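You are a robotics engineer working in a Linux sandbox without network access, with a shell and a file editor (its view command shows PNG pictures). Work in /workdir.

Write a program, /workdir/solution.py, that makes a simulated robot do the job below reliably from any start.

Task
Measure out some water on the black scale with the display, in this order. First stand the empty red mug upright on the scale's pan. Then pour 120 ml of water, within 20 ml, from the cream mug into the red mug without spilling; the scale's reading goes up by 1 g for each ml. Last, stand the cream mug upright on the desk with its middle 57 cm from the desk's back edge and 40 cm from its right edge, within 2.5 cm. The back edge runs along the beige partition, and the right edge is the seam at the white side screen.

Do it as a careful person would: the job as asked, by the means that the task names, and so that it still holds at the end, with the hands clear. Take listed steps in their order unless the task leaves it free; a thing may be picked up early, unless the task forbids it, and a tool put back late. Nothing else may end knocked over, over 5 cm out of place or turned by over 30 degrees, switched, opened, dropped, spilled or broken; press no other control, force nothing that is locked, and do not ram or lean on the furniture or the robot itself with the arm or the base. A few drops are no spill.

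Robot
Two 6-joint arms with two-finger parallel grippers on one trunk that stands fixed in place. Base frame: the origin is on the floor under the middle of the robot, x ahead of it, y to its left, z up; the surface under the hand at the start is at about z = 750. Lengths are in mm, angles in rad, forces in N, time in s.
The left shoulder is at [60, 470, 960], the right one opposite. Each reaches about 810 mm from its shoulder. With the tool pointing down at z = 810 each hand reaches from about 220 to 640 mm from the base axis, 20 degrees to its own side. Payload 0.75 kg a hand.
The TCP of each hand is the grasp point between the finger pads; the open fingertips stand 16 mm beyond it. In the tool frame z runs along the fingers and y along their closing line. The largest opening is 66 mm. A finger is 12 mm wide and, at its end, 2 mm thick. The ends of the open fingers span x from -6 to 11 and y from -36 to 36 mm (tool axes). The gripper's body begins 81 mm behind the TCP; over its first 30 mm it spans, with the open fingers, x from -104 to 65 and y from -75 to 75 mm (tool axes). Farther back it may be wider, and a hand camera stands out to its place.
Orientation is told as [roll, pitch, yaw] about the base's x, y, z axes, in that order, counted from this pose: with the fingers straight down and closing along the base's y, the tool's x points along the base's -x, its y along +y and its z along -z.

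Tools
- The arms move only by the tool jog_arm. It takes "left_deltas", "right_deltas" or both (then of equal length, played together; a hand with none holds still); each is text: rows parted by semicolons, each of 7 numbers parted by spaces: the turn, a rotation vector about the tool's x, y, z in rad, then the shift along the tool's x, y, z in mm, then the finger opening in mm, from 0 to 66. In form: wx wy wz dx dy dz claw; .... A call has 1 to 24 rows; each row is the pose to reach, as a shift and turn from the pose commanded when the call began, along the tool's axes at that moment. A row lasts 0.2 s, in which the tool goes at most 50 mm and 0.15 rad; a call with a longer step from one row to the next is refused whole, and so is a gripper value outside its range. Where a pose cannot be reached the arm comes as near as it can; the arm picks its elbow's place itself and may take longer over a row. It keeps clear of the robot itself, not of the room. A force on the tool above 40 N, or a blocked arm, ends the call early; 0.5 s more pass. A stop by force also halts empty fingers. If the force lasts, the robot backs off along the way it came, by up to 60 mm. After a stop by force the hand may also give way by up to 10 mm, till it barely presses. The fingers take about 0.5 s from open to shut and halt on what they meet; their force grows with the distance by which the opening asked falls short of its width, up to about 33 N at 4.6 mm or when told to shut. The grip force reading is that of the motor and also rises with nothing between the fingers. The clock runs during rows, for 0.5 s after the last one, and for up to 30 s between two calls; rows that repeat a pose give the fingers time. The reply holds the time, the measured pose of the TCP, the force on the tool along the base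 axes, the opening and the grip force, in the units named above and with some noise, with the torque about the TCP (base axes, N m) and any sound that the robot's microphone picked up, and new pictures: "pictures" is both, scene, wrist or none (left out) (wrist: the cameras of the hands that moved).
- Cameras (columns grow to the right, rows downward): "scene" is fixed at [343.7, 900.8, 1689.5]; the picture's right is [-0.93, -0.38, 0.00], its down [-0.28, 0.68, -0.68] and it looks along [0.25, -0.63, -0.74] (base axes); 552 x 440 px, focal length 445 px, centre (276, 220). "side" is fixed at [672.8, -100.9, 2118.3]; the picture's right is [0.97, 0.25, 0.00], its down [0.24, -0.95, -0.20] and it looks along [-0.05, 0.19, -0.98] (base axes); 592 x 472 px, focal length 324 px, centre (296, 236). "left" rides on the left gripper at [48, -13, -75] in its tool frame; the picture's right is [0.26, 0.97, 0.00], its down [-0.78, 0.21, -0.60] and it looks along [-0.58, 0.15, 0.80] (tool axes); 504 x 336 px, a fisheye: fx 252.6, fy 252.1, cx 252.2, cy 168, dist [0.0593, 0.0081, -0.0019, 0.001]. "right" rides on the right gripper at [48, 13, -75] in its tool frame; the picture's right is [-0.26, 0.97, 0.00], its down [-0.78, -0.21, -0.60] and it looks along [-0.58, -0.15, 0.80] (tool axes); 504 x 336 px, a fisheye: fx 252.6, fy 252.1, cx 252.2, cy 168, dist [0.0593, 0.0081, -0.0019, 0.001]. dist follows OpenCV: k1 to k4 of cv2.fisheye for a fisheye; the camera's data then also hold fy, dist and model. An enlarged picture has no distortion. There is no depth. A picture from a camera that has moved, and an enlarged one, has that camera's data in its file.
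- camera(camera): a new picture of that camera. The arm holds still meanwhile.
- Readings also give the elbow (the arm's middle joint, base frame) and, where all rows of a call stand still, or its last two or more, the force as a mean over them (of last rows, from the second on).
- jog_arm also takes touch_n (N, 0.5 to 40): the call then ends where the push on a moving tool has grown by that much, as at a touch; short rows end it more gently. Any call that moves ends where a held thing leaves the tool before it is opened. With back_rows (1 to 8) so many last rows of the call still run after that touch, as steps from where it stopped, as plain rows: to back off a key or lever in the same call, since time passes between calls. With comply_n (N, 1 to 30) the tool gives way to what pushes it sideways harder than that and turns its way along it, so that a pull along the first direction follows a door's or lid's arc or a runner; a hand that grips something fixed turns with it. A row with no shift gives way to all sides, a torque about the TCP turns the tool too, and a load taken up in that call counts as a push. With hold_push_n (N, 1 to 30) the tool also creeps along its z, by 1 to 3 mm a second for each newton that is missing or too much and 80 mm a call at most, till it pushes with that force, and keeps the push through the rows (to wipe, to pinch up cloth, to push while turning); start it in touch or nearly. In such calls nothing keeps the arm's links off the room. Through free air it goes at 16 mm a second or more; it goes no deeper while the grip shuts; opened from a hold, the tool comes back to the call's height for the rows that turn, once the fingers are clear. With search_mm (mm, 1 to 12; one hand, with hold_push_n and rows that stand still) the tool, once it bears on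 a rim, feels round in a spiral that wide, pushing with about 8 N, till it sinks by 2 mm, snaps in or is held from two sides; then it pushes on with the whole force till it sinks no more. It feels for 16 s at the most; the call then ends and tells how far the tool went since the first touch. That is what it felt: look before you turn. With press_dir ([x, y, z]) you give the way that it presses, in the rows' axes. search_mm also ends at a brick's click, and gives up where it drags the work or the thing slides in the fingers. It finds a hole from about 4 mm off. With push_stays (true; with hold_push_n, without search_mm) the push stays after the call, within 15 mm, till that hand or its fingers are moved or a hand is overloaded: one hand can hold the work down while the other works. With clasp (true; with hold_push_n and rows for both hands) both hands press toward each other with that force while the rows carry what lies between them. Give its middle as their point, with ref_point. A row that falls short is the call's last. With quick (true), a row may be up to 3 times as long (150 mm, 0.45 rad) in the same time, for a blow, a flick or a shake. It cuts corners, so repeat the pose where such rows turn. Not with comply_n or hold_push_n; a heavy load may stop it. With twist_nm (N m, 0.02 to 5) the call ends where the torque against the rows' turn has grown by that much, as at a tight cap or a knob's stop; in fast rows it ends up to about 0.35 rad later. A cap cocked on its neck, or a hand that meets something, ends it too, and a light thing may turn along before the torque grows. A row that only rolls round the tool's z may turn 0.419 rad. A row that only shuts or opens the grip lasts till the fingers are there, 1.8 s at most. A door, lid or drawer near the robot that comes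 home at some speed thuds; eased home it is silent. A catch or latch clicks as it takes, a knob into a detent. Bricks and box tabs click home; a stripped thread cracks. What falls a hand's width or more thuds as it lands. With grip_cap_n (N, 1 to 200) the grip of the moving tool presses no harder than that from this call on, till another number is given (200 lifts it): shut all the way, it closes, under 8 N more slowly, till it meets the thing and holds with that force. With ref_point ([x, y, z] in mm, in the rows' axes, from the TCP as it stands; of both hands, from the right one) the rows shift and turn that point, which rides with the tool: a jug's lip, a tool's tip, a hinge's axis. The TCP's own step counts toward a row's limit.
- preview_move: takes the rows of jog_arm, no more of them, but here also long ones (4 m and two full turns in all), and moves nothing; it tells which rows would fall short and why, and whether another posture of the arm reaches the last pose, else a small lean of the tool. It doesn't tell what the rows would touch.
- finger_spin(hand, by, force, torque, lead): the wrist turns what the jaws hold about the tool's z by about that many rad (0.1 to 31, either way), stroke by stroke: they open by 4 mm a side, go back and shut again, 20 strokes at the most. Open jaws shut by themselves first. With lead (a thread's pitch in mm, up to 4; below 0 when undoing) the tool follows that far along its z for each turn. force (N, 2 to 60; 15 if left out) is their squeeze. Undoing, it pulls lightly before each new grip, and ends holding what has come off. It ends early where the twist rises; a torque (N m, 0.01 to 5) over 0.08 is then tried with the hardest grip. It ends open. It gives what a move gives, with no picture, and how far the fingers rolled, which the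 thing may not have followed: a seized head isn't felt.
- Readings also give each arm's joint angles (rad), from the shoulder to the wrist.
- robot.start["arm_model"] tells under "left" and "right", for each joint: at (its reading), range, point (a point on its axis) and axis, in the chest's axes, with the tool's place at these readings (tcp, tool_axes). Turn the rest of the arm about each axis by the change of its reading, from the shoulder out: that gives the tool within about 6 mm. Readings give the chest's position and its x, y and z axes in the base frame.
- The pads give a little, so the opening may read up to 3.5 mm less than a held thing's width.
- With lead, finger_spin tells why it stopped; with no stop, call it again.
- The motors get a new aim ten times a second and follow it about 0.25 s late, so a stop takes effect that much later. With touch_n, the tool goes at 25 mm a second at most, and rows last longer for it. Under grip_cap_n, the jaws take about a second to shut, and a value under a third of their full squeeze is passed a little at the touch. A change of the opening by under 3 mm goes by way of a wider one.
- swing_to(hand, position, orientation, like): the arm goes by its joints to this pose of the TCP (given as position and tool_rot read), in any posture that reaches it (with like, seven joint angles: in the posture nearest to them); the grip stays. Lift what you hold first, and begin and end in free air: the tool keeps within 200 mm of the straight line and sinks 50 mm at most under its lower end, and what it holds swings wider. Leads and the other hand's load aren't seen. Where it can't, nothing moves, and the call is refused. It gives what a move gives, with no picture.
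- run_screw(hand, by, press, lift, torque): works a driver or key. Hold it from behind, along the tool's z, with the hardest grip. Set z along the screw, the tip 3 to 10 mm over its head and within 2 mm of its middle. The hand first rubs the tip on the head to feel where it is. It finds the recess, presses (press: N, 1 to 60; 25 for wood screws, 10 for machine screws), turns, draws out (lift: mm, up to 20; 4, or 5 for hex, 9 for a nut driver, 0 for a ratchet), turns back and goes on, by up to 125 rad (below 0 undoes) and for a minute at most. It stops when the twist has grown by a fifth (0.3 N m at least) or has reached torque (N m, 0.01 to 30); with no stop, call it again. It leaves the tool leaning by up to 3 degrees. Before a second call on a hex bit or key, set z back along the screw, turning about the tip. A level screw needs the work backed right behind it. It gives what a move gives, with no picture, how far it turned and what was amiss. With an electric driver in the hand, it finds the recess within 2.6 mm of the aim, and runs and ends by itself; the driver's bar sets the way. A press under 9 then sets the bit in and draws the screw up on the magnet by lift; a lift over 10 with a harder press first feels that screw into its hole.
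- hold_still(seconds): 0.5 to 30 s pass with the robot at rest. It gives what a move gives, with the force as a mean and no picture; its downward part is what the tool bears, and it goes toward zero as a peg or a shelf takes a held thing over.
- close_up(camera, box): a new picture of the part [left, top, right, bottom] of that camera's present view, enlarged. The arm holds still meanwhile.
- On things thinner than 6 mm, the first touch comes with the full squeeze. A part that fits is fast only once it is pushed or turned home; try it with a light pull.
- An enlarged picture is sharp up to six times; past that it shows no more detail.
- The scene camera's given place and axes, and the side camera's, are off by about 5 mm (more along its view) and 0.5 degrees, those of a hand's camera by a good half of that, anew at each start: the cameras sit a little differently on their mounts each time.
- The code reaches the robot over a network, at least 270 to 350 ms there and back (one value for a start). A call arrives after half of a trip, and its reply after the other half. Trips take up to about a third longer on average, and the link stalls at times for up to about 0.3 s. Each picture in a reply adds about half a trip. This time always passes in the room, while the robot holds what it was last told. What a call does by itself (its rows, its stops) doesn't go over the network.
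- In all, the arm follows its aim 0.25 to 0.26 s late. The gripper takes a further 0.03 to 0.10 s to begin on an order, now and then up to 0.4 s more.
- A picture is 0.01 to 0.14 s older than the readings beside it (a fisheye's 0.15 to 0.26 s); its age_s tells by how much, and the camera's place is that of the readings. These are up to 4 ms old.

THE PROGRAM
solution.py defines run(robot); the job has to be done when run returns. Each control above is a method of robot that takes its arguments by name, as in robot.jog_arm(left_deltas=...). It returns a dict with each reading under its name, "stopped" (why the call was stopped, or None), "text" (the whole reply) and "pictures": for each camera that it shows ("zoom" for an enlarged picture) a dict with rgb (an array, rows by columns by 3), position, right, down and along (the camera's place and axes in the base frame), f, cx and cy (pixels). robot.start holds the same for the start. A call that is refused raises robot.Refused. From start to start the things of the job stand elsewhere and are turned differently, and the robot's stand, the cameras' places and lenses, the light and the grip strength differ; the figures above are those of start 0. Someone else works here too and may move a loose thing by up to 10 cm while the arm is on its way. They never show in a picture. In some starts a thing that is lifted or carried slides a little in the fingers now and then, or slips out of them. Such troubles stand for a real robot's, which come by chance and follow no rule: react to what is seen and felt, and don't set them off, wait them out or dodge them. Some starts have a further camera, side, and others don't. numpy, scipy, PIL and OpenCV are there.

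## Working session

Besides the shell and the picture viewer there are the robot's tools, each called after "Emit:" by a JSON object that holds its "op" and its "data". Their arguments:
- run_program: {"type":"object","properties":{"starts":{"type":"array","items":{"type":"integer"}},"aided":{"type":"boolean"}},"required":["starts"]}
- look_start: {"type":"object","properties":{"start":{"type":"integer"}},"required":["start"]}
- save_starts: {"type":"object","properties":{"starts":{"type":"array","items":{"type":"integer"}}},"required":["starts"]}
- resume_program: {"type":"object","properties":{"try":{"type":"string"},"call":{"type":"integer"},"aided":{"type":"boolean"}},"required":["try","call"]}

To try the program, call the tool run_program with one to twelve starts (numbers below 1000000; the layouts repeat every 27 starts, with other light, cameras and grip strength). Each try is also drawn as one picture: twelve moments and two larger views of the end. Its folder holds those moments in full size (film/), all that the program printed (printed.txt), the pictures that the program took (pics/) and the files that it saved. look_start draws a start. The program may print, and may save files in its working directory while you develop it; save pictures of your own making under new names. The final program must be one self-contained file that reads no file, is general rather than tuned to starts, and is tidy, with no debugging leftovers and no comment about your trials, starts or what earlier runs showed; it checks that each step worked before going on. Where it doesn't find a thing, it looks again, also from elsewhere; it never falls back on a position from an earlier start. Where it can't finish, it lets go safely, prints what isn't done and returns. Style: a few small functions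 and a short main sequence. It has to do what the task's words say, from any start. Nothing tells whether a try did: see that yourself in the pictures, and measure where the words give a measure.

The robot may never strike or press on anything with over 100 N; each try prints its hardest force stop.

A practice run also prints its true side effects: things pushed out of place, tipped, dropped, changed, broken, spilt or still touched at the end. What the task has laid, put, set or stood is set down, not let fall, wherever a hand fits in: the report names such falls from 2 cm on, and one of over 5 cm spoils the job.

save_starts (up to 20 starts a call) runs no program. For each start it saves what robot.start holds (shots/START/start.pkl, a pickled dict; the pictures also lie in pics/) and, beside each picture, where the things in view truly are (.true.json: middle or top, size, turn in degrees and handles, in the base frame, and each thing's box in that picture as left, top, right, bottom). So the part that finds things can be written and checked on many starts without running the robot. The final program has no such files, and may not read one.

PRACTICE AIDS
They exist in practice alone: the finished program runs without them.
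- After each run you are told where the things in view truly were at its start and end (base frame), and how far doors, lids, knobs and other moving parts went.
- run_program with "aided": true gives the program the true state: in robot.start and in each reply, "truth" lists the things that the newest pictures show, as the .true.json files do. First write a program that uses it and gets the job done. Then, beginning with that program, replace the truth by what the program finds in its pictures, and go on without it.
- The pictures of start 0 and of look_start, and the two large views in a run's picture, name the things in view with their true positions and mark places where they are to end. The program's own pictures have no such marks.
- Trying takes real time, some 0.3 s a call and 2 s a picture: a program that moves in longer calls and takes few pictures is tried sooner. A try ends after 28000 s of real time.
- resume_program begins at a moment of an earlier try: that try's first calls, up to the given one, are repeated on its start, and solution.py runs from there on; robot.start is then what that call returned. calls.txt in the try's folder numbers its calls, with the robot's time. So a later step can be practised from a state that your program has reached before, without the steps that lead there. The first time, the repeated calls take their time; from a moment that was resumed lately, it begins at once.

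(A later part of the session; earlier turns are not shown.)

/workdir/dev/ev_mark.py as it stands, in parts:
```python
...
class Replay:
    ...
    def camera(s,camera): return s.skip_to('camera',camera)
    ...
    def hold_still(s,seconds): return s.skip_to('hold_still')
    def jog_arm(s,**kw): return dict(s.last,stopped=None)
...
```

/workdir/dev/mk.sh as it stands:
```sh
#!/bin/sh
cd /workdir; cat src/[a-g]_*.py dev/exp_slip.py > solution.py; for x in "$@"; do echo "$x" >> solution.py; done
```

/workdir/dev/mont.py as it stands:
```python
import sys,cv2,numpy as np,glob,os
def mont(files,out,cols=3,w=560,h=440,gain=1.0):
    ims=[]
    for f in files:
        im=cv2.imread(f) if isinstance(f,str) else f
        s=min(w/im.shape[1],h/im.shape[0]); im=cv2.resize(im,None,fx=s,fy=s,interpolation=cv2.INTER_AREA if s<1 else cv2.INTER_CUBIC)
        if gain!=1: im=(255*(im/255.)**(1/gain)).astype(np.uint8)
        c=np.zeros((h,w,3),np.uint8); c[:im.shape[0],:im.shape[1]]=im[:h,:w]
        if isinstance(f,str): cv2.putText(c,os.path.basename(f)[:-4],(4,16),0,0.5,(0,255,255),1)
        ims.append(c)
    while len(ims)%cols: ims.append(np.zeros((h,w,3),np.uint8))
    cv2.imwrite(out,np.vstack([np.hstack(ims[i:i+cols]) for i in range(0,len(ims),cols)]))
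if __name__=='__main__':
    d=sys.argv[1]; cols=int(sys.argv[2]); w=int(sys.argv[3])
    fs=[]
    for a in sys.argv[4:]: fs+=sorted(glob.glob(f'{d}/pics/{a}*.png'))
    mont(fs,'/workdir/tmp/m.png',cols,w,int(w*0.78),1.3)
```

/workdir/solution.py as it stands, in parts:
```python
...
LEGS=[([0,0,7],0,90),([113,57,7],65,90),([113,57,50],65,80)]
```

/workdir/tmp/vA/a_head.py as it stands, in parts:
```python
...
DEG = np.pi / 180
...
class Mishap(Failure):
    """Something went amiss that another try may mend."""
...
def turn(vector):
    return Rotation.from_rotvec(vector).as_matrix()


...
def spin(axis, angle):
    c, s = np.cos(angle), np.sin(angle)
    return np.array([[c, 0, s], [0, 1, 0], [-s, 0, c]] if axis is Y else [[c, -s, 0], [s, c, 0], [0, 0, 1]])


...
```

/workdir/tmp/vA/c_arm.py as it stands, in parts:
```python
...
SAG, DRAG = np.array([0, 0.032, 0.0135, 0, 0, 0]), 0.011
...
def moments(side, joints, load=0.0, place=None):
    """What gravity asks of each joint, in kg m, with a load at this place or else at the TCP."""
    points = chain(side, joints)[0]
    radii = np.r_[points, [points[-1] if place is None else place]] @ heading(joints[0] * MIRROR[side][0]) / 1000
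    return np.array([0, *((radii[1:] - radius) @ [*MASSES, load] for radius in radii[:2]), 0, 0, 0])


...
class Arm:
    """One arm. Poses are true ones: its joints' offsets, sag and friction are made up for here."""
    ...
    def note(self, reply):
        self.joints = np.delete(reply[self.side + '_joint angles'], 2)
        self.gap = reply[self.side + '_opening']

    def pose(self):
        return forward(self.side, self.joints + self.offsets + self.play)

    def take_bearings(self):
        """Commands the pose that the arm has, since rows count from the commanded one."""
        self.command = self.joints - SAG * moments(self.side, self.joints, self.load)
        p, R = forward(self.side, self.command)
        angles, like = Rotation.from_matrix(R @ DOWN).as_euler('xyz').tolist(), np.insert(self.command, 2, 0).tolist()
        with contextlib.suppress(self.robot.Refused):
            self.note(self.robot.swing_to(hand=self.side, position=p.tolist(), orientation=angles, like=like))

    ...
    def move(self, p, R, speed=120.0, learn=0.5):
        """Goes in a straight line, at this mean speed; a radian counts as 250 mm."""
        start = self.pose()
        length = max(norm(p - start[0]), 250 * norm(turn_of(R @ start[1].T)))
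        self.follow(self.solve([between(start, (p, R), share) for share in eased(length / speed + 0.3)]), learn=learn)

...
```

```bash
cd /workdir; cat src/f_job.py
```

```text
# ---------------------------------------------------------------- the job

ML_PER_DEGREE, FIRST_FLOW, ENOUGH, TRIES = 5.8, 48.0, AMOUNT - 12, 8
MUG_MIDDLE = (HANDLE_R - MUG_R) / 4


def spread_out(ranked, count):
    """The best few of some ranked poses, no two of them near each other."""
    poses = []
    for _, pose in ranked:
        if len(poses) < count and all(norm(pose[0] - other[0]) > 80 for other in poses):
            poses.append(pose)
    return poses


def short_of(flow):
    """A tilt, in degrees, that is safely short of this one, at which water flows."""
    return max(flow - 20, 34)


def burst(flow, top):
    """Rows (tilt, reach, gap) of one pour: briskly past the tilt at which water begins to flow, so that it does not
    run down the wall; then with the lip going forward as the stream thins; and back, briskly at first."""
    near, brisk = np.interp(top - flow, [6, 20], [6, -5]), min(flow + 7, top - 2)
    tilts = np.r_[np.linspace(short_of(flow), brisk, int((brisk - short_of(flow)) / 7.5) + 2)[1:],
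                  np.linspace(brisk, top, int((top - brisk) / 3.3) + 2)[1:]]
    reaches = np.interp(tilts, [short_of(flow), brisk, max(top - 5, brisk), top], [0, near, near, near + 2])
    far = 12.5 + near / 2
    return ([(tilt, reach, 10) for tilt, reach in zip(tilts, reaches)]
            + [(top, reach, 10) for reach in np.linspace(near + 4, far, 5)] + [(top - 6, far + 1, 11)]
            + list(np.linspace((top - 12, far + 1, 12), (short_of(top), 0, 14), 6)))


class Job:
    def __init__(self, robot):
        self.robot, self.arms = robot, [Arm(robot, side) for side in SHOULDER]
        self.sight = Sight(robot, self.arms)
        self.plan = Planner(self.sight)
        self.scale, self.red, self.cream = self.sight.things
        self.origin, self.setbacks, self.tare, self.poured, self.reached = None, 0, None, 0, None

    def other(self, arm):
        return self.arms[arm is self.arms[0]]

    # ---- looking

    def middle(self):
        return np.mean([thing.p for thing in self.sight.known] or [WORKSPACE], axis=0) + 40 * Z

    def calibrate(self, arm):
        """Looks at the things from two sides, which tells how this arm truly stands; gives its views."""
        views, outwards = [], azimuth(self.middle() - SHOULDER[arm.side])
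        for swing, distance, height in ((0.4, 100, 1080), (-0.4, 280, 1040), (0, 200, 1120), (0.7, 300, 1100)):
            arm.travel(*arm.vantages(self.middle(), outwards + swing, distance, height)[0][1])
            view = self.sight.look(arm, first=True)[-1]
            views += [view] * (sum(view in seen for seen in self.sight.seen.values()) >= 2)
            if len(views) == 2:
                return views
        raise Mishap(f'the {arm.side} hand does not see the things')

    def glances(self, arm, target, facing, distance, height):
        """Views of a place from up to three vantages, one at a time."""
        for pose in spread_out(arm.vantages(target, facing, distance, height), 3):
            arm.travel(*pose)
            yield self.sight.look(arm)[-1]

    def find_corner(self, arm, views):
        """Looks along the back edge till it and the side screen are found; gives all views so far."""
        desk, ahead = self.sight.desk, azimuth(self.scale.R[:, 0]) - 0.3
        for across in (-250, -550, -400, -750):
            views += itertools.islice(self.glances(arm, self.scale.at([450, across, 0]), ahead, 450, 1120), 1)
            views = self.sight.renewed(views)
            if desk.find_back(views, self.scale) > 15 and desk.find_screen(views) > 0.5:
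                return views
        raise Mishap("the desk's back edge and the side screen are not to be seen")

    def find_seam(self, arm, views):
        """Looks at the desk before the side screen till the seam stands out; gives all views so far."""
        sight, desk = self.sight, self.sight.desk
        seam = desk.at([-SCREEN_LENGTH - 70, 0, 0])
        views += [sight.take(camera, seam + CUBE * [150, 150, 0]) for camera in sight.fixed]
        for least, view in zip((2, 2, 1.4), self.glances(arm, seam, azimuth(desk.R[:, 0]), 100, 1080)):
            views = sight.renewed(views + [view])
            if desk.find_back(views, self.scale) and desk.find_screen(views) and desk.find_seam(views) > least:
                return views
        raise Mishap("the seam at the desk's right edge is not to be seen")

    def survey(self):
        sight, (left, right) = self.sight, self.arms
        self.recover()
        views = sight.look(first=True) + self.calibrate(left)
        for thing in sight.things:
            if thing not in sight.known:
                self.locate(thing)
        views = self.find_corner(left, views)
        left.park()
        sight.fit_desk(self.find_seam(right, views + self.calibrate(right)))
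        right.park()

    def locate(self, thing, *arms):
        """Looks at everything; if this thing is not seen, looks for it from elsewhere with a free hand."""
        self.sight.look(*arms)
        for arm in self.arms:
            if not self.sight.seen[thing] and not any(mug.holder is arm for mug in self.sight.held()):
                outwards = azimuth(self.middle() - SHOULDER[arm.side])
                any(self.sight.seen[thing] for _ in self.glances(arm, self.middle(), outwards, 250, 1120))
                arm.park()
        if not self.sight.seen[thing]:
            raise Mishap(f'the {thing.name} is not to be seen')

    def overview(self):
        """Views of the part of the desk that both hands reach, from each hand and from the fixed cameras."""
        self.recover()
        views = []
        for arm in self.arms:
            outwards = azimuth(HANDOVER - SHOULDER[arm.side])
            views += itertools.islice(self.glances(arm, HANDOVER, outwards, 150, 1120), 1)
            arm.park()
        return views + self.sight.look()

    # ---- handling a mug

    def fetch(self, mug, onward):
        """Picks a mug up in the way that best suits what comes next, whose table onward gives."""
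        for _ in range(6):
            later = onward()
            later = relative(later) if later.min() < np.inf else later
            costs = self.plan.picking(mug) + later
            if costs.min() > RELAY_COST and self.relay(mug, later, costs.min()):
                continue
            if costs.min() == np.inf:
                raise Failure(f'there is no way to take the {mug.name}')
            row, column = np.unravel_index(np.argmin(costs), costs.shape)
            hold, grip = self.plan.holds[row], azimuth(mug.R[:, 0]) + ANGLES[column]
            if self.reach_for(mug, hold, grip):
                return self.take(mug, hold.arm, *compose((mug.p, spin(Z, grip)), hold.pose))
        raise Mishap(f'the {mug.name} does not stay where it is seen')

    def reach_for(self, mug, hold, grip):
        """Brings the hand over a mug's rim, looking twice on the way; tells whether the mug is still in its place."""
        arm, was = hold.arm, mug.at(HANDLE_R * X)
        self.other(arm).park()
        arm.travel(*self.plan.hovering(mug, hold, grip))
        self.locate(mug, arm)
        if norm(mug.at(HANDLE_R * X) - was) < 25:
            p, R = compose((mug.p + ABOVE * Z, spin(Z, grip)), hold.pose)
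            go = arm.move if norm(arm.pose()[0] - p) < 140 else arm.travel
            go(p, R)
            self.sight.look(arm)
        return norm(mug.at(HANDLE_R * X) - was) < 25

    def take(self, mug, arm, p, R):
        arm.opening = 36
        arm.settle(p + 42 * Z, R)
        arm.move(p, R, speed=60, learn=0)
        arm.grip(0)
        if not 2.5 < arm.gap < 15:
            raise Mishap(f'the fingers missed the rim of the {mug.name}')
        self.origin, self.setbacks = (mug.p, mug.R), 0
        mug.note_hold(arm)
        self.lift(mug, p, R)
        self.check_bite(mug)

    def lift(self, mug, p, R):
        """Lifts a mug a little; one that is too far out for the shoulder is first drawn nearer along the desk."""
        arm = mug.holder
        too_far = min((moments(arm.side, arm.joints, mug.mass)[1] - SURE_MOMENT) * 450, 70)
        if too_far > 5:
            arm.load, p = mug.mass / 4, p + too_far * unit((SHOULDER[arm.side] - p) * [1, 1, 0])
            arm.move(p, R, speed=30, learn=0)
        arm.load = mug.mass
        arm.move(p + LIFT * Z, R, speed=50)

    def check_hold(self, mug, *helpers):
        """Sees how a mug lies in the fingers now."""
        self.sight.look(mug.holder, *helpers)
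        if mug.holder.gap < 2.5 or not self.sight.seen[mug]:
            raise Mishap(f'the {mug.name} is not in the hand as it should be')

    def check_bite(self, mug, *helpers, least=5):
        """Sees, besides, that the TCP is still at least this far below its rim."""
        self.check_hold(mug, *helpers)
        arm = mug.holder
        if (forward(arm.side, arm.joints + arm.offsets)[0] - mug.p) @ mug.R[:, 2] > MUG_H - least:
            raise Mishap(f'the {mug.name} is sliding out of the fingers')

    def carry(self, mug, pose):
        for way in self.plan.route(mug, pose):
            p, R = compose(way, mug.hold)
            now = mug.holder.pose()
            if norm(p - now[0]) + 100 * norm(turn_of(R @ now[1].T)) > 12:
                mug.holder.move(p, R, speed=90)

    def put(self, mug, place, wish=0, middle=0.0):
        """Stands the held mug on the place that this function gives; middle is that far towards its handle."""
        arm = mug.holder
        for _ in range(4):
            R = self.plan.stance(mug, place(), wish)
            shift = middle * righted(R)[:, 0]
            self.carry(mug, (place() - shift + carrying_height(mug.hold) * Z, R))
            self.check_hold(mug)
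            if norm((mug.at(middle * X) - place())[:2]) < 20:
                self.set_down(mug, place() - shift, R)
                return self.locate(mug, arm)
        raise Mishap(f'the {mug.name} does not get to its place')

    def set_down(self, mug, foot, R):
        """Lowers the held mug till it stands, lets the surface take its weight, and lets go."""
        arm = mug.holder
        arm.settle(*compose((foot + 12 * Z, R), mug.hold), speed=50)
        with contextlib.suppress(Mishap):
            for load in (arm.load, 0.0):
                arm.load = load
                arm.move(*compose((foot - 2 * Z, R), mug.hold), speed=25, learn=0)
        mug.stand(foot, R)
        self.let_go(arm)

    def let_go(self, arm):
        arm.load = 0.0
        arm.grip(36)
        p, R = arm.pose()
        arm.move(*arm.raised(p, R, p[2] + ABOVE), speed=70, learn=0)
        arm.grip(WIDE)

    def refuge(self, mug, below, upright):
        """A place for a held mug whose way back is barred: the nearest free spot, and at last the one right below."""
        spots = list(self.plan.free_spots(self.sight.look()))
        if self.setbacks > 3 and below[2] == DESK_Z:
            spots.append(below)
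        spots = [spot for spot in spots if self.plan.room(spot + SHELL @ upright.T, mug) > 10 and (
            spot is below or strain(mug.holder.side, *compose((spot, upright), mug.hold)) < np.inf)]
        return min(spots, key=lambda spot: norm(spot - below), default=self.origin[0])

    def put_back(self, mug):
        """Stands the held mug about where it was taken from. If it is gone, notes where it may have landed."""
        mug.holder.grip(0)
        mug.ride()
        foot, upright = np.r_[mug.p[:2], self.scale.ground(mug.p)], righted(mug.R)
        if mug.holder.gap < 2.5:
            return mug.stand(foot, upright)
        self.setbacks += 1
        if self.setbacks > 1:
            self.origin = self.refuge(mug, foot, upright), upright
        astray = norm(foot - self.origin[0])
        if self.setbacks > 1 or astray > 75 or foot[2] > self.origin[0][2] + 5:
            foot, upright = self.origin
            self.carry(mug, (foot + 20 * Z, upright))
        self.set_down(mug, foot if astray > 35 else self.origin[0], upright)

    def recover(self):
        """Empties the hands and takes them clear."""
        for arm in self.arms:
            if not any(mug.holder is arm for mug in self.sight.held()):
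                if arm.opening < WIDE:
                    self.let_go(arm)
                arm.park()
        for mug in self.sight.held():
            self.put_back(mug)
            self.recover()

    def persist(self, step):
        for attempt in range(1, TRIES + 1):
            try:
                if attempt > 1:
                    self.recover()
                return step()
            except Mishap as mishap:
                if attempt == TRIES:
                    raise
                print(f'Trying again, since {mishap}.')

    def relay(self, mug, later, direct):
        """Stands a mug where it can be taken better, if that is worth it; tells whether it did."""
        spots = self.plan.free_spots(self.overview())
        picking, options = self.plan.picking(mug), []
        reach = np.max([norm(spots - shoulder) for shoulder in SHOULDER.values()], axis=0) + 0.2 * norm(spots - mug.p)
        for spot in spots[np.argsort(reach)[:10]]:
            wish = (self.plan.stands(mug, spot, True) + later[:, :, None]).min((0, 1))
            putting = self.plan.putting(mug, spot, wish)
            options.append(((picking + putting).min() + 3 / np.sum(norm(spots - spot) < 50), spot, wish, putting))
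        cost, spot, wish, putting = min(options, key=lambda option: option[0], default=[np.inf] * 4)
        if not cost + RELAY_COST / 2 < direct:
            return False
        self.fetch(mug, lambda: putting)
        self.put(mug, lambda: spot, relative(wish).clip(0, RELAY_COST))
        return True

    # ---- the steps

    def on_pan(self):
        offset = (self.red.p - self.scale.at(PAN_AT)) @ self.scale.R
        return np.abs(offset[:2]).max() < 33 and abs(offset[2]) < 5

    def stand_red(self):
        plan, red = self.plan, self.red
        self.locate(red)
        if self.on_pan():
            return
        pan = self.scale.at(PAN_AT)
        shoulder = min(SHOULDER.values(), key=lambda shoulder: norm(shoulder - pan))
        nearer = unit((shoulder - pan) * [1, 1, 0]) * np.interp(norm((shoulder - pan)[:2]), [590, 670], [0, 24])
        fetching = (plan.picking(self.cream) + plan.free_lip).min(1).clip(0, RELAY_COST)
        serving = (plan.serving(pan + nearer) + fetching[:, None]).min(0)
        wish = relative((serving + apart_from_handle(ANGLES[:, None] - ANGLES, 70)).min(1)).clip(0, RELAY_COST)
        self.fetch(red, lambda: plan.putting(red, self.scale.at(PAN_AT) + nearer, wish))
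        self.put(red, lambda: self.scale.at(PAN_AT) + nearer, wish)
        if not self.on_pan():
            raise Mishap('the red mug does not stand on the pan')

    def clear_of_red_handle(self):
        return apart_from_handle(ANGLES - azimuth(self.red.R[:, 0]), 70)

    def weigh(self, watcher, outlooks):
        """Notes what has been poured, once the display is steady; a free hand tries outlooks till it can be read."""
        readings = []
        for _ in range(10):
            self.robot.hold_still(seconds=1.0)
            readings.append(self.sight.grams([watcher]))
            if readings[-1] is None and outlooks:
                watcher.travel(*outlooks.pop(0))
                self.sight.look(watcher)
            elif len(readings) > 1 and None not in readings[-2:] and abs(readings[-1] - readings[-2]) <= 2:
                self.tare = self.tare or readings[-1]
                self.poured = readings[-1] - self.tare
                self.cream.mass = FULL_MASS - self.poured / 1000
                return
        raise Mishap('the display cannot be read')

    def weigh_unhindered(self):
        """Weighs while both hands are free, so that no mug hides the display."""
        display = self.scale.at(DISPLAY_AT)
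        arm = min(self.arms, key=lambda arm: norm(display - SHOULDER[arm.side]))
        self.other(arm).park()
        self.weigh(arm, spread_out(arm.vantages(display, azimuth(self.scale.R[:, 0]), 100, 1050), 4))

    def flow_tilt(self):
        """The tilt, in degrees, from which on water flows."""
        return self.reached or FIRST_FLOW + self.poured / ML_PER_DEGREE

    def pouring_poses(self, back, rows):
        arm, hold = self.cream.holder, pouring_hold(self.cream.hold)
        middling, *poses = (compose(tilted(self.red.p, back, *row), hold) for row in [[55], *rows])
        return arm.spared(poses) if arm.overloaded(middling, POURED_MASS) else poses

    def ready(self, back, watcher):
        """Brings the cream mug's lip over the red mug, tilted short of flowing, and sees that it is there."""
        arm, rows = self.cream.holder, [[short_of(self.flow_tilt())]]
        for _ in range(3):
            was = self.red.p
            arm.settle(*self.pouring_poses(back, rows)[0], speed=60)
            self.check_bite(self.cream, watcher, least=-2)
            if not self.sight.seen[self.red] or not self.on_pan() or norm(self.red.p - was) > 25:
                raise Mishap('the red mug is no longer where it was')
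            (p, R), now = self.pouring_poses(back, rows)[0], arm.pose()
            if norm(now[0] - p) < 6 and norm(turn_of(now[1] @ R.T)) < 4 * DEG:
                return

    def tip(self, back, watcher):
        """One pour, to a tilt that should about give what is missing; notes the tilt that it surely reached."""
        arm, flow = self.cream.holder, self.flow_tilt()
        top = flow + min((AMOUNT - self.poured) / ML_PER_DEGREE, 19)
        path, steepest = arm.solve(self.pouring_poses(back, burst(flow, top))), self.pouring_poses(back, [[top]])[0][1]
        self.reached = None
        arm.follow(path, learn=0)
        self.check_hold(self.cream, watcher)
        self.reached = min(np.arccos((steepest @ self.cream.hold[1].T)[2, 2]) / DEG, top)

    def withdraw(self, back):
        """Rights the cream mug beside the red one; first swings it nearer by the wrist if the shoulder needs that."""
        arm = self.cream.holder
        self.other(arm).park()
        if arm.overloaded(arm.pose(), arm.load):
            arm.swing(55 * DEG * np.sign(np.cross(arm.pose()[1][:, 2], heading(back))[2]))
        arm.move(*compose(beside(self.red.p, back, arm), pouring_hold(self.cream.hold)), speed=50)

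    def measure_out(self, back):
        """Pours and weighs by turns till the amount is there; leaves the cream mug upright beside the red one."""
        cream, arm, watcher = self.cream, self.cream.holder, self.other(self.cream.holder)
        outlooks = spread_out(self.plan.outlooks(watcher, back), 4)
        if outlooks:
            watcher.travel(*outlooks.pop(0))
        self.check_bite(cream, watcher)
        arm.move(*compose(beside(self.red.p, back, arm), pouring_hold(cream.hold)), speed=80)
        try:
            for _ in range(TRIES):
                if self.poured >= ENOUGH or self.flow_tilt() > 95:
                    break
                self.ready(back, watcher)
                self.tip(back, watcher)
                self.weigh(watcher, outlooks)
                arm.load = cream.mass
        finally:
            self.withdraw(back)

    def pour(self):
        plan, red, cream = self.plan, self.red, self.cream
        self.stand_red()
        self.weigh_unhindered()
        if self.poured >= ENOUGH:
            return
        self.fetch(cream, lambda: (plan.serving(red.p) + self.clear_of_red_handle()).min(1)[:, None] + plan.free_lip)
        costs = plan.pouring(cream.holder, cream.hold, red.p) + self.clear_of_red_handle()
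        if costs.min() == np.inf:
            raise Mishap('the red mug cannot be reached with this hold')
        back = ANGLES[np.argmin(costs)]
        p, R = plan.waiting(back)
        self.carry(cream, (p, R @ spin(Z, -back_of(cream.hold))))
        self.measure_out(back)

    def off_mark(self):
        return norm(self.cream.at(MUG_MIDDLE * X) - self.sight.mark())

    def set_aside(self):
        cream, mark = self.cream, self.sight.mark
        if not cream.holder:
            self.locate(cream)
            self.fetch(cream, lambda: self.plan.putting(cream, mark()))
        self.put(cream, mark, middle=MUG_MIDDLE)
        if self.off_mark() > 0.4 * MARK_SLACK:
            raise Mishap('the cream mug does not stand on its mark')

    def stands(self, mug):
        """Whether a mug is seen to stand by itself."""
        with contextlib.suppress(Failure):
            self.locate(mug)
            return not mug.holder
        return False

    def report(self):
        """Looks at the result, and prints for each part of the job whether it is done."""
        parts = {'standing the red mug on the scale': self.stands(self.red) and self.on_pan(),
                 f'pouring {AMOUNT} ml ({self.poured} ml weighed)': abs(self.poured - AMOUNT) <= AMOUNT_SLACK,
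                 'standing the cream mug on its mark': self.stands(self.cream) and self.off_mark() < MARK_SLACK}
        for part, done in parts.items():
            print(f'{"Done" if done else "Not done"}: {part}.')
```

```bash
cd /workdir; cat src/g_main.py; cat src/d_sight.py
```

```text
def run(robot):
    job = Job(robot)
    try:
        for step in (job.survey, job.stand_red, job.pour, job.set_aside):
            job.persist(step)
    except (Failure, robot.Refused) as failure:
        print(f'Giving up, since {failure}.')
    with contextlib.suppress(Failure, robot.Refused):
        job.persist(job.recover)
    job.report()


# ---------------------------------------------------------------- looking

FIXED_ERROR, HAND_ERROR = [6, 6, 8, 0.009, 0.009, 0.009], [3, 3, 3, 0.005, 0.005, 0.005]
JOINT_ERROR, PLAY = [0.04, 0.02, 0.04, 0.08, 0.04, 0.07], np.array([0.003, 0.004, 0.004, 0.012, 0.008, 0.008])
ERRORS = {'scene': FIXED_ERROR, 'side': FIXED_ERROR, 'desk': [20, 20, 0.1, 1e-4, 1e-4, 0.03],
          'left': HAND_ERROR, 'left joints': JOINT_ERROR, 'left play': PLAY,
          'right': HAND_ERROR, 'right joints': JOINT_ERROR, 'right play': PLAY}
PART = {name: slice(6 * i, 6 * i + 6) for i, name in enumerate(ERRORS)}
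POSTURE_ERROR = [1.0, 1.0, 1.0, 0.003, 0.003, 0.003]


class Sight:
    """Finds the things; learns from each look how far the cameras, the arms' joints and the desk are off."""

    def __init__(self, robot, arms):
        self.robot, self.arms = robot, {arm.side: arm for arm in arms}
        self.fixed = [camera for camera in ('scene', 'side') if camera in robot.start['pictures']]
        self.errors, self.covariance = np.zeros(6 * len(ERRORS)), np.diag(np.ravel(list(ERRORS.values())) ** 2)
        for arm in arms:
            arm.offsets, arm.play = (self.errors[PART[arm.side + part]] for part in (' joints', ' play'))
        self.things = [Scale(), Mug('red mug', EMPTY_MASS), Mug('cream mug', FULL_MASS)]
        self.scale, self.red, self.cream = self.things
        self.desk, self.known, self.seen, self.white, self.whole = Desk(), [], {}, {}, dict(robot.start['pictures'])

    def unlearn(self, name, spread):
        """Makes one kind of error independent of the others, and this uncertain."""
        part = PART[name]
        self.covariance[part] = self.covariance[:, part] = 0
        self.covariance[part, part] = np.diag(np.square(spread))

    def linked(self, body, pose_at, spread):
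        """Gives a body the pose that the errors imply, and notes how it depends on them."""
        body.place(*pose_at(self.errors), spread)
        moved = [pose_at(self.errors + step) for step in 1e-4 * np.eye(len(self.errors))]
        body.links = np.array([np.r_[p - body.p, turn_of(R @ body.R.T)] for p, R in moved]).T / 1e-4
        return body

    def view(self, camera, picture, joints=None):
        """A view of a picture just taken, or of an earlier one that was taken at these joint angles."""
        def pose_at(errors):
            shift, twist = errors[PART[camera]].reshape(2, 3)
            if camera in self.fixed:
                return picture['position'] + shift, turn(twist)
            p0, R0 = forward(camera, joints)
            p, R = forward(camera, joints + errors[PART[camera + ' joints']] + fresh * errors[PART[camera + ' play']])
            return p + R @ (R0.T @ (picture['position'] - p0) + shift), R @ turn(twist) @ R0.T

        fresh = joints is None
        joints = self.arms[camera].joints if camera in self.arms and fresh else joints
        spread = EXACT if camera in self.fixed else np.multiply(POSTURE_ERROR, 1 if fresh else 2)
        mount = self.linked(Body(Z, np.eye(3), EXACT), pose_at, spread)
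        view = View(picture, self.white.setdefault(camera, white_of(picture)), mount)
        view.camera, view.joints = camera, joints
        return view

    def take(self, camera, around=None):
        """A new view; with points given, an enlarged one that shows them, if the camera can."""
        if camera in self.arms:
            self.arms[camera].note(self.robot.hold_still(seconds=0.5))
        if around is None:
            self.whole[camera] = self.robot.camera(camera=camera)['pictures'][camera]
            return self.view(camera, self.whole[camera])
        pixels = self.view(camera, self.whole[camera]).project(around)
        size = np.array(self.whole[camera]['rgb'].shape[1::-1])
        low, high = pixels.min(0).clip(0, size - 40), pixels.max(0).clip(40, size)
        box = [int(value) for value in (*low, *np.maximum(high, low + 40))]
        return self.view(camera, self.robot.close_up(camera=camera, box=box)['pictures']['zoom'])

    def credible(self, thing, trial):
        """Whether a fit counts: the red mug may pass for the cream one, and a half-hidden scale may seem shifted."""
        mistaken = thing is self.cream and self.red in self.known and norm(trial.p - self.red.p) < 1.5 * MUG_R
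        doubtful = thing is self.scale and self.held() and norm(trial.p - thing.p) < 30
        return not mistaken and trial.share > (0.6 if doubtful else 0.3)

    def track(self, thing, views):
        """Finds a thing where it was or elsewhere on the desk; gives the views that agree on it."""
        places = grid(np.arange(140, 860, 6), np.arange(-520, 680, 6), [DESK_Z]).reshape(-1, 3)
        if thing is self.scale or self.scale in self.known:
            places[:, 2] += (SCALE_Z - DESK_Z) * (thing is self.scale or self.scale.covers(places))
        finds = []
        for view in views:
            trials = [fitted(thing, thing.p, thing.R, view)] if thing in self.known else []
            if not any(trial.share > 0.6 for trial in trials):
                trials += [fitted(thing, *pose, view) for pose in thing.candidates(view, places)]
            finds += [(trial, view) for trial in trials if self.credible(thing, trial)]

        def backing(find):
            return {view: trial.share for trial, view in sorted(finds, key=lambda other: other[0].share)
                    if norm(trial.p - find[0].p) < 20}

        def merit(find):
            nearness = 1 + 2 * (norm(find[0].p - find[1].mount.p) < 200)
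            return sum(backing(find).values()) + 0.2 * nearness * find[0].share

        best = max(finds, key=merit, default=None)
        if best is None or sum(backing(best).values()) < 0.5:
            return []
        thing.place(best[0].p, best[0].R, thing.spread)
        self.known = list(dict.fromkeys([*self.known, thing]))
        return list(backing(best))

    def follow(self, mug, views):
        """Finds a held mug in all views at once, also if it has slipped; gives the views that agree on it."""
        finds = []
        for pose in mug.slips():
            trial, copies = copy.copy(mug), [copy.copy(view) for view in views]
            trial.place(*pose, HELD)
            for view in copies:
                view.mount = Body(view.mount.p, view.mount.R, LOOSE if view.camera in self.arms else EXACT)
            shares = adjust([(trial, view) for view in copies], [trial] + [view.mount for view in copies])[0]
            moved = norm(trial.at(60 * Z) - mug.at(60 * Z)) + norm(trial.R[:, 2] - mug.R[:, 2]) / DEG
            finds.append((shares.sum() - moved / 250, trial, shares))
        _, best, shares = max(finds, key=lambda find: find[0])
        if shares.max() > 0.25:
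            mug.place(best.p, best.R, HELD)
        return [view for view, share in zip(views, shares) if share > 0.25]

    def held(self):
        return [mug for mug in (self.red, self.cream) if mug.holder]

    def learn(self, pairs):
        """Fits things and cameras together, and takes over what that tells about the errors."""
        bodies = list(dict.fromkeys(body for thing, view in pairs for body in (thing, view.mount)))
        links = np.concatenate([getattr(body, 'links', np.zeros((6, len(self.errors)))) for body in bodies])
        before = links @ self.covariance @ links.T + spreads(bodies)
        shares, after = adjust(pairs, bodies, before)
        gain = self.covariance @ links.T @ np.linalg.inv(before)
        change = gain @ np.concatenate([body.drift() for body in bodies])
        self.errors += change
        self.covariance += np.diag((0.05 * change) ** 2) - gain @ (before - after) @ gain.T
        return shares

    def align(self, views):
        """Aims views at the known things; if there are none yet, at those in the first view that shows any."""
        for view in views:
            for thing in [] if self.known else self.things:
                self.track(thing, [view])
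        for view in views if self.known else []:
            aim(view, self.known, (2.5 if view.camera in self.fixed else 11) * DEG)

    def look(self, *arms, first=False):
        """Finds all things anew with the fixed cameras and these arms' ones; at first, these need aiming."""
        for arm in arms:
            arm.play[:] = 0
            self.unlearn(arm.side + ' play', PLAY * (1 + 5 * arm.load))
        for mug in self.held():
            mug.ride()
        around = None if first else np.concatenate([thing.p + 160 * CUBE for thing in self.things])
        views = [self.take(camera, around) for camera in self.fixed] + [self.take(arm.side) for arm in arms]
        for mug in self.held():
            mug.ride()
        if first:
            self.align(views)
        for thing in self.things:
            self.seen[thing] = (self.follow if thing in self.held() else self.track)(thing, views)
        pairs = [(thing, view) for thing in self.things for view in self.seen[thing]]
        if any(first or view.camera in self.arms for _, view in pairs):
            self.learn(pairs)
        elif pairs:
            adjust(pairs, [thing for thing in self.things if self.seen[thing]])
        for mug in (self.red, self.cream):
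            if mug.holder:
                mug.note_hold(mug.holder)
            elif self.seen[mug]:
                mug.find_handle(self.seen[mug])
        return views

    def renewed(self, views):
        return [self.view(view.camera, view.picture, view.joints) for view in views]

    def fit_desk(self, views):
        """Fits the desk's edges; from here on the fixed cameras and the desk count as known."""
        p, R = self.desk.p, self.desk.R
        self.linked(self.desk, lambda errors: (p + errors[PART['desk']][:3], turn(errors[PART['desk']][3:]) @ R), EXACT)
        self.learn([(self.desk, view) for view in self.renewed(views)])
        for camera in self.fixed:
            self.unlearn(camera, np.zeros(6))

    def mark(self):
        """Where the cream mug is to end."""
        return self.desk.at([-FROM_BACK, FROM_RIGHT, 0])

    def grams(self, arms):
        """What the scale shows to the first camera that sees it clearly; None if none does."""
        for camera in [arm.side for arm in arms] + self.fixed:
            view = self.take(camera, self.scale.at(DISPLAY_AT + CUBE * [40, 55, 0]))
            value, match = fitted(self.scale, self.scale.p, self.scale.R, view).display(view)
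            if match > 0.8:
                return value
        return None
```

```bash
cd /workdir; cat dev/drop.py; cat dev/trace.py | head -60; ls runs | tail -20; cat runs/050*/printed.txt
```

```text
import sys,re,glob,json,cv2,os
from mont import mont
ims=[]
for run in sys.argv[1:]:
    d=f'/workdir/runs/{run}/'; C=[l.split() for l in open(d+'calls.txt')]
    i=next(k for k,c in enumerate(C) if k>5 and c[3]=='swing_to')
    print(run,' '.join(f'{c[0]}:{c[1]}:{c[3][:4]}' for c in C[i-22:i+3]))
    n=sum(c[3] in('camera','close_up') for c in C[:i]); P=[p for p in sorted(glob.glob(d+'pics/*.png')) if not os.path.basename(p).startswith('000')]
    print([os.path.basename(p) for p in P[n-7:n+3]])
    ims+=P[n-6:n+2]
mont(ims,'/workdir/tmp/m.png',4,400,290,1.3)


# ---- development only: trace
import time as _time, traceback as _tb
_OUT = open('trace.txt', 'w'); _J = {}
def T(*a):
    if 'robot' not in _J: return
    r = _J['robot']; print(f'[{len(r.log) - 1:3d} t={r.t:5.0f}]', *a, file=_OUT, flush=True)
def _truth():
    out = {}
    for n, kw, r in _J['robot'].log[-4:]:
        if isinstance(r, dict):
            for t in (r.get('truth') or []): out[(t['name'], tuple(t.get('centre', t.get('top', ()))))] = t
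    return list(out.values())
def _wrap(cls, name, after=None, before=None):
    f = getattr(cls, name)
    def g(self, *a, **k):
        if before: before(self, *a, **k)
        r = f(self, *a, **k)
        if after: after(self, r, *a, **k)
        return r
    setattr(cls, name, g)
def _hd(h): return f'r{norm(h[0][:2]):.0f} bite{MUG_H - h[0][2]:.0f} lean{np.arcsin(h[1][:, 2] @ heading(azimuth(h[0]) + np.pi / 2)) / DEG:.0f} roll{np.arcsin(h[1][:, 2] @ heading(azimuth(h[0]))) / DEG:.0f}' if h else ''
def _after_look(s, views, *a, **k):
    th = _truth(); out = 'look ' + ''.join(v.camera[0:2] + ' ' for v in views)
    for t in s.things:
        out += f"| {t.name} {''.join(v.camera[:2] for v in s.seen[t])} "
        if t.name == 'scale':
            c = [x for x in th if x['name'] == 'post scale pan']
            if c: out += f"{(t.at(PAN_AT) - c[-1]['top']).round().astype(int)}"
        else:
            mid = t.at([19, 0, 47.5]); c = [x for x in th if x['name'] == 'mug']
            if c:
                x = min(c, key=lambda x: norm(mid - x['centre']))
                out += f"{(mid - x['centre']).round().astype(int)} h{wrap(azimuth(t.R[:, 0]) - x['yaw'] * DEG) / DEG:.0f}"
                if t.holder or x['tilt']: out += f" tilt {np.arccos(min(t.R[2, 2], 1)) / DEG:.1f}/{x['tilt']} hold {_hd(t.hold)} gap {t.holder.gap if t.holder else ''}" + (f" raw {MUG_H - (forward(t.holder.side, t.holder.joints + t.holder.offsets)[0] - t.p) @ t.R[:, 2]:.0f}" if t.holder else '')
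    T(out + ''.join(f' | play {x.side[0]} {x.play / DEG}' for x in a))
_wrap(Sight, 'look', _after_look)
_wrap(Scale, 'display', lambda s, r, v: T('display', v.camera, r))
for _n in ('find_back', 'find_screen', 'find_seam'): _wrap(Desk, _n, lambda s, r, *a, n=_n: T(n, round(float(r), 1), s.at([-570, 400, 0])))
_wrap(Job, 'take', before=lambda s, m, a, p, R: T('TAKE', m.name.split()[0], a.side, p, 'lean', round(np.arccos(-R[2, 2]) / DEG), 'facing', round(azimuth(R[:, 1]) / DEG - 90), 'grip-handle', round(wrap(azimuth(p - m.p) - azimuth(m.R[:, 0])) / DEG)))
_wrap(Job, 'set_down', before=lambda s, m, f, R: T('SET', m.name, f, 'handle', round(azimuth(R[:, 0]) / DEG), 'skew', round(np.arccos(min(R[2, 2], 1)) / DEG)))
_wrap(Job, 'relay', lambda s, r, m, l, d: T('relay', r, d))
_wrap(Job, 'weigh', lambda s, r, *a: T('WEIGH', s.poured + s.tare))
_wrap(Planner, 'route', lambda s, r, *a: T('route', [p.round().astype(int).tolist() for p, R in r]))
_wrap(Arm, 'settle', lambda s, r, p, R, **k: T('settle', s.side, p, s.pose()[0] - p, turn_of(s.pose()[1] @ R.T) / DEG, 'elbow', round(s.joints[2], 2), 'M', round(moments(s.side, s.joints, s.load)[1], 2)))
_burst = burst
def burst(flow, top):
    T('BURST', round(flow, 1), round(top, 1)); return _burst(flow, top)
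_init = Job.__init__
def _i(self, robot): _J['job'] = self; _init(self, robot)
Job.__init__ = _i
_mi = Failure.__init__
def _m(self, *a): T('!!!', type(self).__name__, *a); _mi(self, *a)
Failure.__init__ = _m
_run = run
def run(robot):
    robot = _J['robot'] = Recorder(robot, DROP_SIDE)
    try: _run(robot)
    except Exception:
047_start1031
047_start1032
047_start1033
047_start1034
047_start1035
048_start1035
048_start189
048_start191
048_start217
048_start243
048_start90
049_start1053
049_start1054
049_start1055
049_start1062
049_start1069
049_start1080
049_start1081
049_start1082
050_start1055
start [348.5 -30.8 869.4] [([363.0, -60.0, 827.0], 'tilt', 13, 'yaw', -129.0)]
t 298.2 rows 5 [348.1 -29.8 873. ] gap 5.8 grip 32.4 [([363.0, -59.0, 830.0], 'tilt', 13, 'yaw', -129.0)] None 
t 302.0 rows 21 [435.4  10.  886.8] gap 0.0 grip 26.1 [([390.0, -22.0, 797.0], 'tilt', 0, 'yaw', -159.0)] stopped in row 14 (left hand): the held thing left the tool; 
end [([390.0, -22.0, 797.0], 'tilt', 0, 'yaw', -159.0)]
```

```bash
cd /workdir; for r in 049_start1055 049_start1080 047_start1035; do echo == $r; grep -n -B14 -A12 -m1 "Trying again" runs/$r/printed.txt | cut -c1-260; done
```

```text
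== 049_start1055
1:Trying again, since the left arm did not get there (stopped in row 15 (left hand): the held thing left the tool; the commanded pose is now the measured one).
2-Trying again, since the fingers missed the rim of the cream mug.
3-Trying again, since the fingers missed the rim of the cream mug.
4-Trying again, since the fingers missed the rim of the cream mug.
5-Trying again, since the fingers missed the rim of the cream mug.
6-Trying again, since the fingers missed the rim of the cream mug.
7-Trying again, since the fingers missed the rim of the cream mug.
8-Giving up, since the fingers missed the rim of the cream mug.
9-Done: standing the red mug on the scale.
10-Not done: pouring 120 ml (0 ml weighed).
11-Not done: standing the cream mug on its mark.
== 049_start1080
1:Trying again, since the left arm did not get there (stopped in row 12 (left hand): the held thing left the tool; the commanded pose is now the measured one).
2-Trying again, since the fingers missed the rim of the cream mug.
3-Trying again, since the fingers missed the rim of the cream mug.
4-Trying again, since the fingers missed the rim of the cream mug.
5-Trying again, since the fingers missed the rim of the cream mug.
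6-Trying again, since the fingers missed the rim of the cream mug.
7-Trying again, since the fingers missed the rim of the cream mug.
8-Giving up, since the fingers missed the rim of the cream mug.
9-Done: standing the red mug on the scale.
10-Not done: pouring 120 ml (0 ml weighed).
11-Not done: standing the cream mug on its mark.
== 047_start1035
1:Trying again, since the left arm did not get there (stopped in row 9 (left hand): the held thing left the tool; the commanded pose is now the measured one).
2-Trying again, since the fingers missed the rim of the cream mug.
3-Trying again, since the cream mug is not to be seen.
4-Trying again, since the fingers missed the rim of the cream mug.
5-Trying again, since the fingers missed the rim of the cream mug.
6-Trying again, since the cream mug is not to be seen.
7-Trying again, since the fingers missed the rim of the cream mug.
8-Giving up, since the fingers missed the rim of the cream mug.
9-Done: standing the red mug on the scale.
10-Not done: pouring 120 ml (0 ml weighed).
11-Not done: standing the cream mug on its mark.
```

```bash
cd /workdir; for r in 049_start1055 049_start1080; do echo == $r; grep -n -B12 -A6 -m1 '!!!' runs/$r/trace.txt | cut -c1-330; done; ls runs/049_start1055; dev/mk.sh "LEGS=[([0,0,7],0,90),([113,57,7],65,35),([113,57,50],65,50)]"
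```

```text
== 049_start1055
== 049_start1080
calls.txt
film
film.png
pics
printed.txt
solution.pygrep: runs/049_start1055/trace.txt: No such file or directory
grep: runs/049_start1080/trace.txt: No such file or directory
```

Emit:
{"op": "resume_program", "data": {"try": "049_start1055", "call": 170, "aided": true}}

```text
start 1055: the program ran to its end; ended at 307 s after 7 calls; force stops 0; side effects: none; picture: runs/051_start1055/film.png
truly, at the start (base frame, mm): mug middle [382.0, 31.0, 797.0], turned 73.0 degrees; post scale pan top [612.0, 53.0, 768.0], turned -135.0 degrees; mug middle [513.0, -187.0, 797.0], turned -135.0 degrees; spare desk top [757.0, -35.0, 750.0], turned -135.0 degrees; usb stick middle [297.0, -113.0, 754.0], turned -95.0 degrees; eraser middle [366.0, -210.0, 756.0], turned -135.0 degrees; post scale tare button middle [499.0, 88.0, 769.0], slid to -0.0 (shut 0.0, open 2.0)
truly, at the end (base frame, mm): mug middle [595.0, 84.0, 815.0], turned 89.0 degrees; mug middle [384.0, -14.0, 797.0], turned -159.0 degrees; spare desk top [757.0, -35.0, 750.0], turned -135.0 degrees; post scale tare button middle [499.0, 88.0, 769.0], slid to -0.0 (shut 0.0, open 2.0); usb stick middle [297.0, -113.0, 754.0], turned -95.0 degrees; eraser middle [366.0, -210.0, 756.0], turned -135.0 degrees; post scale middle [599.0, 66.0, 759.0], turned -135.0 degrees; front left aerial middle [379.0, -656.0, 799.0], turned to 63.7 degrees (shut 0.0, open 75.0); router power plug middle [298.0, -689.0, 777.0], turned -144.0 degrees; sticky note middle [287.0, -760.0, 814.0], turned -133.0 degrees; left aerial middle [382.0, -755.0, 835.0], turned to -11.8 degrees (shut 0.0, open -75.0); network plug middle [216.0, -740.0, 779.0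], turned -144.0 degrees; front right aerial middle [158.0, -789.0, 820.0], turned to -16.2 degrees (shut 0.0, open -75.0); wi-fi button middle [238.0, -796.0, 814.0], slid to -0.0 (shut 0.0, open 2.0); rear left aerial middle [414.0, -777.0, 824.0], turned to -0.4 degrees (shut 0.0, open 75.0)
truly, parts that move: post scale tare button slides from 0 (shut) to 2 (open) mm: -0 at the start, -0 to -0 on the way, -0 at the end; front left aerial turns from 0 (shut) to 75 (open) degrees: 63.7 at the start, 63.7 to 63.7 on the way, 63.7 at the end; left aerial turns from 0 (shut) to -75 (open) degrees: -11.8 at the start, -11.8 to -11.8 on the way, -11.8 at the end; front right aerial turns from 0 (shut) to -75 (open) degrees: -16.2 at the start, -16.2 to -16.2 on the way, -16.2 at the end; wi-fi button slides from 0 (shut) to 2 (open) mm: -0 at the start, -0 to -0 on the way, -0 at the end; rear left aerial turns from 0 (shut) to 75 (open) degrees: -0.4 at the start, -0.4 to -0.4 on the way, -0.4 at the end
start [348.5 -30.8 869.4] [([363.0, -60.0, 827.0], 'tilt', 13, 'yaw', -129.0)]
t 298.2 rows 5 [348.1 -29.8 873. ] gap 5.8 grip 33.2 [([363.0, -59.0, 830.0], 'tilt', 13, 'yaw', -129.0)] None 
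t 304.0 rows 24 [408.3  -2.5 886.5] gap 0.0 grip 25.4 [([384.0, -14.0, 797.0], 'tilt', 0, 'yaw', -159.0)] stopped in row 24 (left hand): the held thing left the tool; 
end [([384.0, -14.0, 797.0], 'tilt', 0, 'yaw', -159.0)]
```

```bash
cd /workdir; cat > dev/exp_slip.py <<'EOF'

np.set_printoptions(precision=1, suppress=True, linewidth=200)
def _mug(r, near):
    ms = [t for t in (r.get('truth') or []) if t['name'] == 'mug' and t['centre'][0] < 560]
    return [(m['centre'], 'tilt', m['tilt'], 'yaw', m['yaw']) for m in ms]
def run(robot):
    arm = Arm.__new__(Arm); arm.robot, arm.side = robot, 'left'
    arm.offsets, arm.play, arm.bias = np.zeros((3, 6)); arm.opening, arm.load = 0.0, 0.55
    arm.note(robot.hold_still(seconds=0.5)); arm.command = arm.joints - SAG * moments('left', arm.joints, arm.load)
    def play(text):
        r = robot.jog_arm(left_deltas=text, pictures='scene', **EXTRA); arm.note(r)
        print(f"t {r['t']:.1f}", arm.pose()[0], 'gap', arm.gap, 'grip', r['left_grip_force'], _mug(r, 0), r['stopped'] and r['stopped'][:20], r.get('sound') or '')
        if r['stopped']: raise Mishap('stop')
    arm.play_rows = play
    arm.take_bearings(); p, R = arm.pose()
    closing = R[:, 1]; tangent = np.cross(Z, closing)
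    try:
        for (shift, spun, a, b, speed) in LEGS:
            arm.move(p + shift, spin(Z, spun * DEG) @ turn((a * closing + b * tangent) * DEG) @ R, speed=speed)
    except Mishap: pass
    robot.hold_still(seconds=1.0); print('end', _mug(robot.camera(camera='scene'), 0), closing, tangent)
EXTRA = {}
EOF
dev/mk.sh "LEGS=[([0,0,0],0,-7,0,90),([0,0,0],0,-7,7,90),([0,0,0],0,-7,-7,90),([0,0,0],0,0,0,90)]"
```

```text
(no output)
```

Emit:
{"op": "resume_program", "data": {"try": "049_start1055", "call": 170, "aided": true}}

```text
start 1055: the program ran to its end; ended at 308 s after 8 calls; force stops 0; side effects: mug is still touched; picture: runs/052_start1055/film.png
truly, at the start (base frame, mm): mug middle [382.0, 31.0, 797.0], turned 73.0 degrees; post scale pan top [612.0, 53.0, 768.0], turned -135.0 degrees; mug middle [513.0, -187.0, 797.0], turned -135.0 degrees; spare desk top [757.0, -35.0, 750.0], turned -135.0 degrees; usb stick middle [297.0, -113.0, 754.0], turned -95.0 degrees; eraser middle [366.0, -210.0, 756.0], turned -135.0 degrees; post scale tare button middle [499.0, 88.0, 769.0], slid to -0.0 (shut 0.0, open 2.0)
truly, at the end (base frame, mm): mug middle [595.0, 84.0, 815.0], turned 89.0 degrees; mug middle [361.0, -61.0, 828.0], turned -129.0 degrees; spare desk top [757.0, -35.0, 750.0], turned -135.0 degrees; usb stick middle [297.0, -113.0, 754.0], turned -95.0 degrees; eraser middle [366.0, -210.0, 756.0], turned -135.0 degrees; post scale tare button middle [499.0, 88.0, 769.0], slid to -0.0 (shut 0.0, open 2.0); post scale middle [599.0, 66.0, 759.0], turned -135.0 degrees; front left aerial middle [379.0, -656.0, 799.0], turned to 63.7 degrees (shut 0.0, open 75.0); router power plug middle [298.0, -689.0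, 777.0], turned -144.0 degrees; sticky note middle [287.0, -760.0, 814.0], turned -133.0 degrees; left aerial middle [382.0, -755.0, 835.0], turned to -11.8 degrees (shut 0.0, open -75.0); network plug middle [216.0, -740.0, 779.0], turned -144.0 degrees; front right aerial middle [158.0, -789.0, 820.0], turned to -16.2 degrees (shut 0.0, open -75.0); wi-fi button middle [238.0, -796.0, 814.0], slid to -0.0 (shut 0.0, open 2.0); rear left aerial middle [414.0, -777.0, 824.0], turned to -0.4 degrees (shut 0.0, open 75.0)
truly, parts that move: post scale tare button slides from 0 (shut) to 2 (open) mm: -0 at the start, -0 to -0 on the way, -0 at the end; front left aerial turns from 0 (shut) to 75 (open) degrees: 63.7 at the start, 63.7 to 63.7 on the way, 63.7 at the end; left aerial turns from 0 (shut) to -75 (open) degrees: -11.8 at the start, -11.8 to -11.8 on the way, -11.8 at the end; front right aerial turns from 0 (shut) to -75 (open) degrees: -16.2 at the start, -16.2 to -16.2 on the way, -16.2 at the end; wi-fi button slides from 0 (shut) to 2 (open) mm: -0 at the start, -0 to -0 on the way, -0 at the end; rear left aerial turns from 0 (shut) to 75 (open) degrees: -0.4 at the start, -0.4 to -0.4 on the way, -0.4 at the end
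t 298.1 [348.7 -29.3 866.9] gap 5.8 grip 33.2 [([360.0, -63.0, 826.0], 'tilt', 20, 'yaw', -130.0)] None 
t 300.5 [348.7 -28.6 866.8] gap 5.8 grip 32.5 [([357.0, -61.0, 823.0], 'tilt', 21, 'yaw', -127.0)] None 
t 303.1 [348.1 -31.6 868. ] gap 5.8 grip 33.0 [([362.0, -67.0, 831.0], 'tilt', 21, 'yaw', -132.0)] None 
t 305.5 [347.3 -31.2 870.7] gap 5.8 grip 33.3 [([361.0, -61.0, 828.0], 'tilt', 13, 'yaw', -129.0)] None 
end [([361.0, -61.0, 828.0], 'tilt', 13, 'yaw', -129.0)] [ 1.  -0.2 -0. ] [ 0.2  1.  -0. ]
```

```bash
cd /workdir; dev/mk.sh "LEGS=[([0,0,20],0,13,0,90),([113,57,20],65,13,0,90),([113,57,50],65,13,0,80)]"
```

```text
(no output)
```

Emit:
{"op": "resume_program", "data": {"try": "049_start1055", "call": 170, "aided": true}}

```text
start 1055: the program ran to its end; ended at 304 s after 6 calls; force stops 0; side effects: none; picture: runs/053_start1055/film.png
truly, at the start (base frame, mm): mug middle [382.0, 31.0, 797.0], turned 73.0 degrees; post scale pan top [612.0, 53.0, 768.0], turned -135.0 degrees; mug middle [513.0, -187.0, 797.0], turned -135.0 degrees; spare desk top [757.0, -35.0, 750.0], turned -135.0 degrees; usb stick middle [297.0, -113.0, 754.0], turned -95.0 degrees; eraser middle [366.0, -210.0, 756.0], turned -135.0 degrees; post scale tare button middle [499.0, 88.0, 769.0], slid to -0.0 (shut 0.0, open 2.0)
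truly, at the end (base frame, mm): mug middle [595.0, 84.0, 815.0], turned 89.0 degrees; mug middle [358.0, -30.0, 797.0], turned -116.0 degrees; spare desk top [757.0, -35.0, 750.0], turned -135.0 degrees; post scale tare button middle [499.0, 88.0, 769.0], slid to -0.0 (shut 0.0, open 2.0); usb stick middle [297.0, -113.0, 754.0], turned -95.0 degrees; post scale middle [599.0, 66.0, 759.0], turned -135.0 degrees; eraser middle [366.0, -210.0, 756.0], turned -135.0 degrees; front left aerial middle [379.0, -656.0, 799.0], turned to 63.7 degrees (shut 0.0, open 75.0); router power plug middle [298.0, -689.0, 777.0], turned -144.0 degrees; sticky note middle [287.0, -760.0, 814.0], turned -133.0 degrees; left aerial middle [382.0, -755.0, 835.0], turned to -11.8 degrees (shut 0.0, open -75.0); network plug middle [216.0, -740.0, 779.0], turned -144.0 degrees; front right aerial middle [158.0, -789.0, 820.0], turned to -16.2 degrees (shut 0.0, open -75.0); wi-fi button middle [238.0, -796.0, 814.0], slid to -0.0 (shut 0.0, open 2.0); rear left aerial middle [414.0, -777.0, 824.0], turned to -0.4 degrees (shut 0.0, open 75.0)
truly, parts that move: post scale tare button slides from 0 (shut) to 2 (open) mm: -0 at the start, -0 to -0 on the way, -0 at the end; front left aerial turns from 0 (shut) to 75 (open) degrees: 63.7 at the start, 63.7 to 63.7 on the way, 63.7 at the end; left aerial turns from 0 (shut) to -75 (open) degrees: -11.8 at the start, -11.8 to -11.8 on the way, -11.8 at the end; front right aerial turns from 0 (shut) to -75 (open) degrees: -16.2 at the start, -16.2 to -16.2 on the way, -16.2 at the end; wi-fi button slides from 0 (shut) to 2 (open) mm: -0 at the start, -0 to -0 on the way, -0 at the end; rear left aerial turns from 0 (shut) to 75 (open)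 degrees: -0.4 at the start, -0.4 to -0.4 on the way, -0.4 at the end
t 298.3 [348.1 -28.3 883.1] gap 5.8 grip 33.2 [([368.0, -49.0, 838.0], 'tilt', 1, 'yaw', -128.0)] None 
t 301.8 [426.3   6.1 899.2] gap 0.0 grip 25.4 [([358.0, -30.0, 797.0], 'tilt', 0, 'yaw', -116.0)] stopped in row 13 (l 
end [([358.0, -30.0, 797.0], 'tilt', 0, 'yaw', -116.0)] [ 1.  -0.2 -0. ] [ 0.2  1.  -0. ]
```

```bash
cd /workdir; dev/mk.sh "LEGS=[([0,0,20],0,13,0,90),([113,57,20],65,13,0,90),([113,57,50],65,13,0,80)]" "EXTRA={'grip_cap_n':16}"
```

```text
(no output)
```

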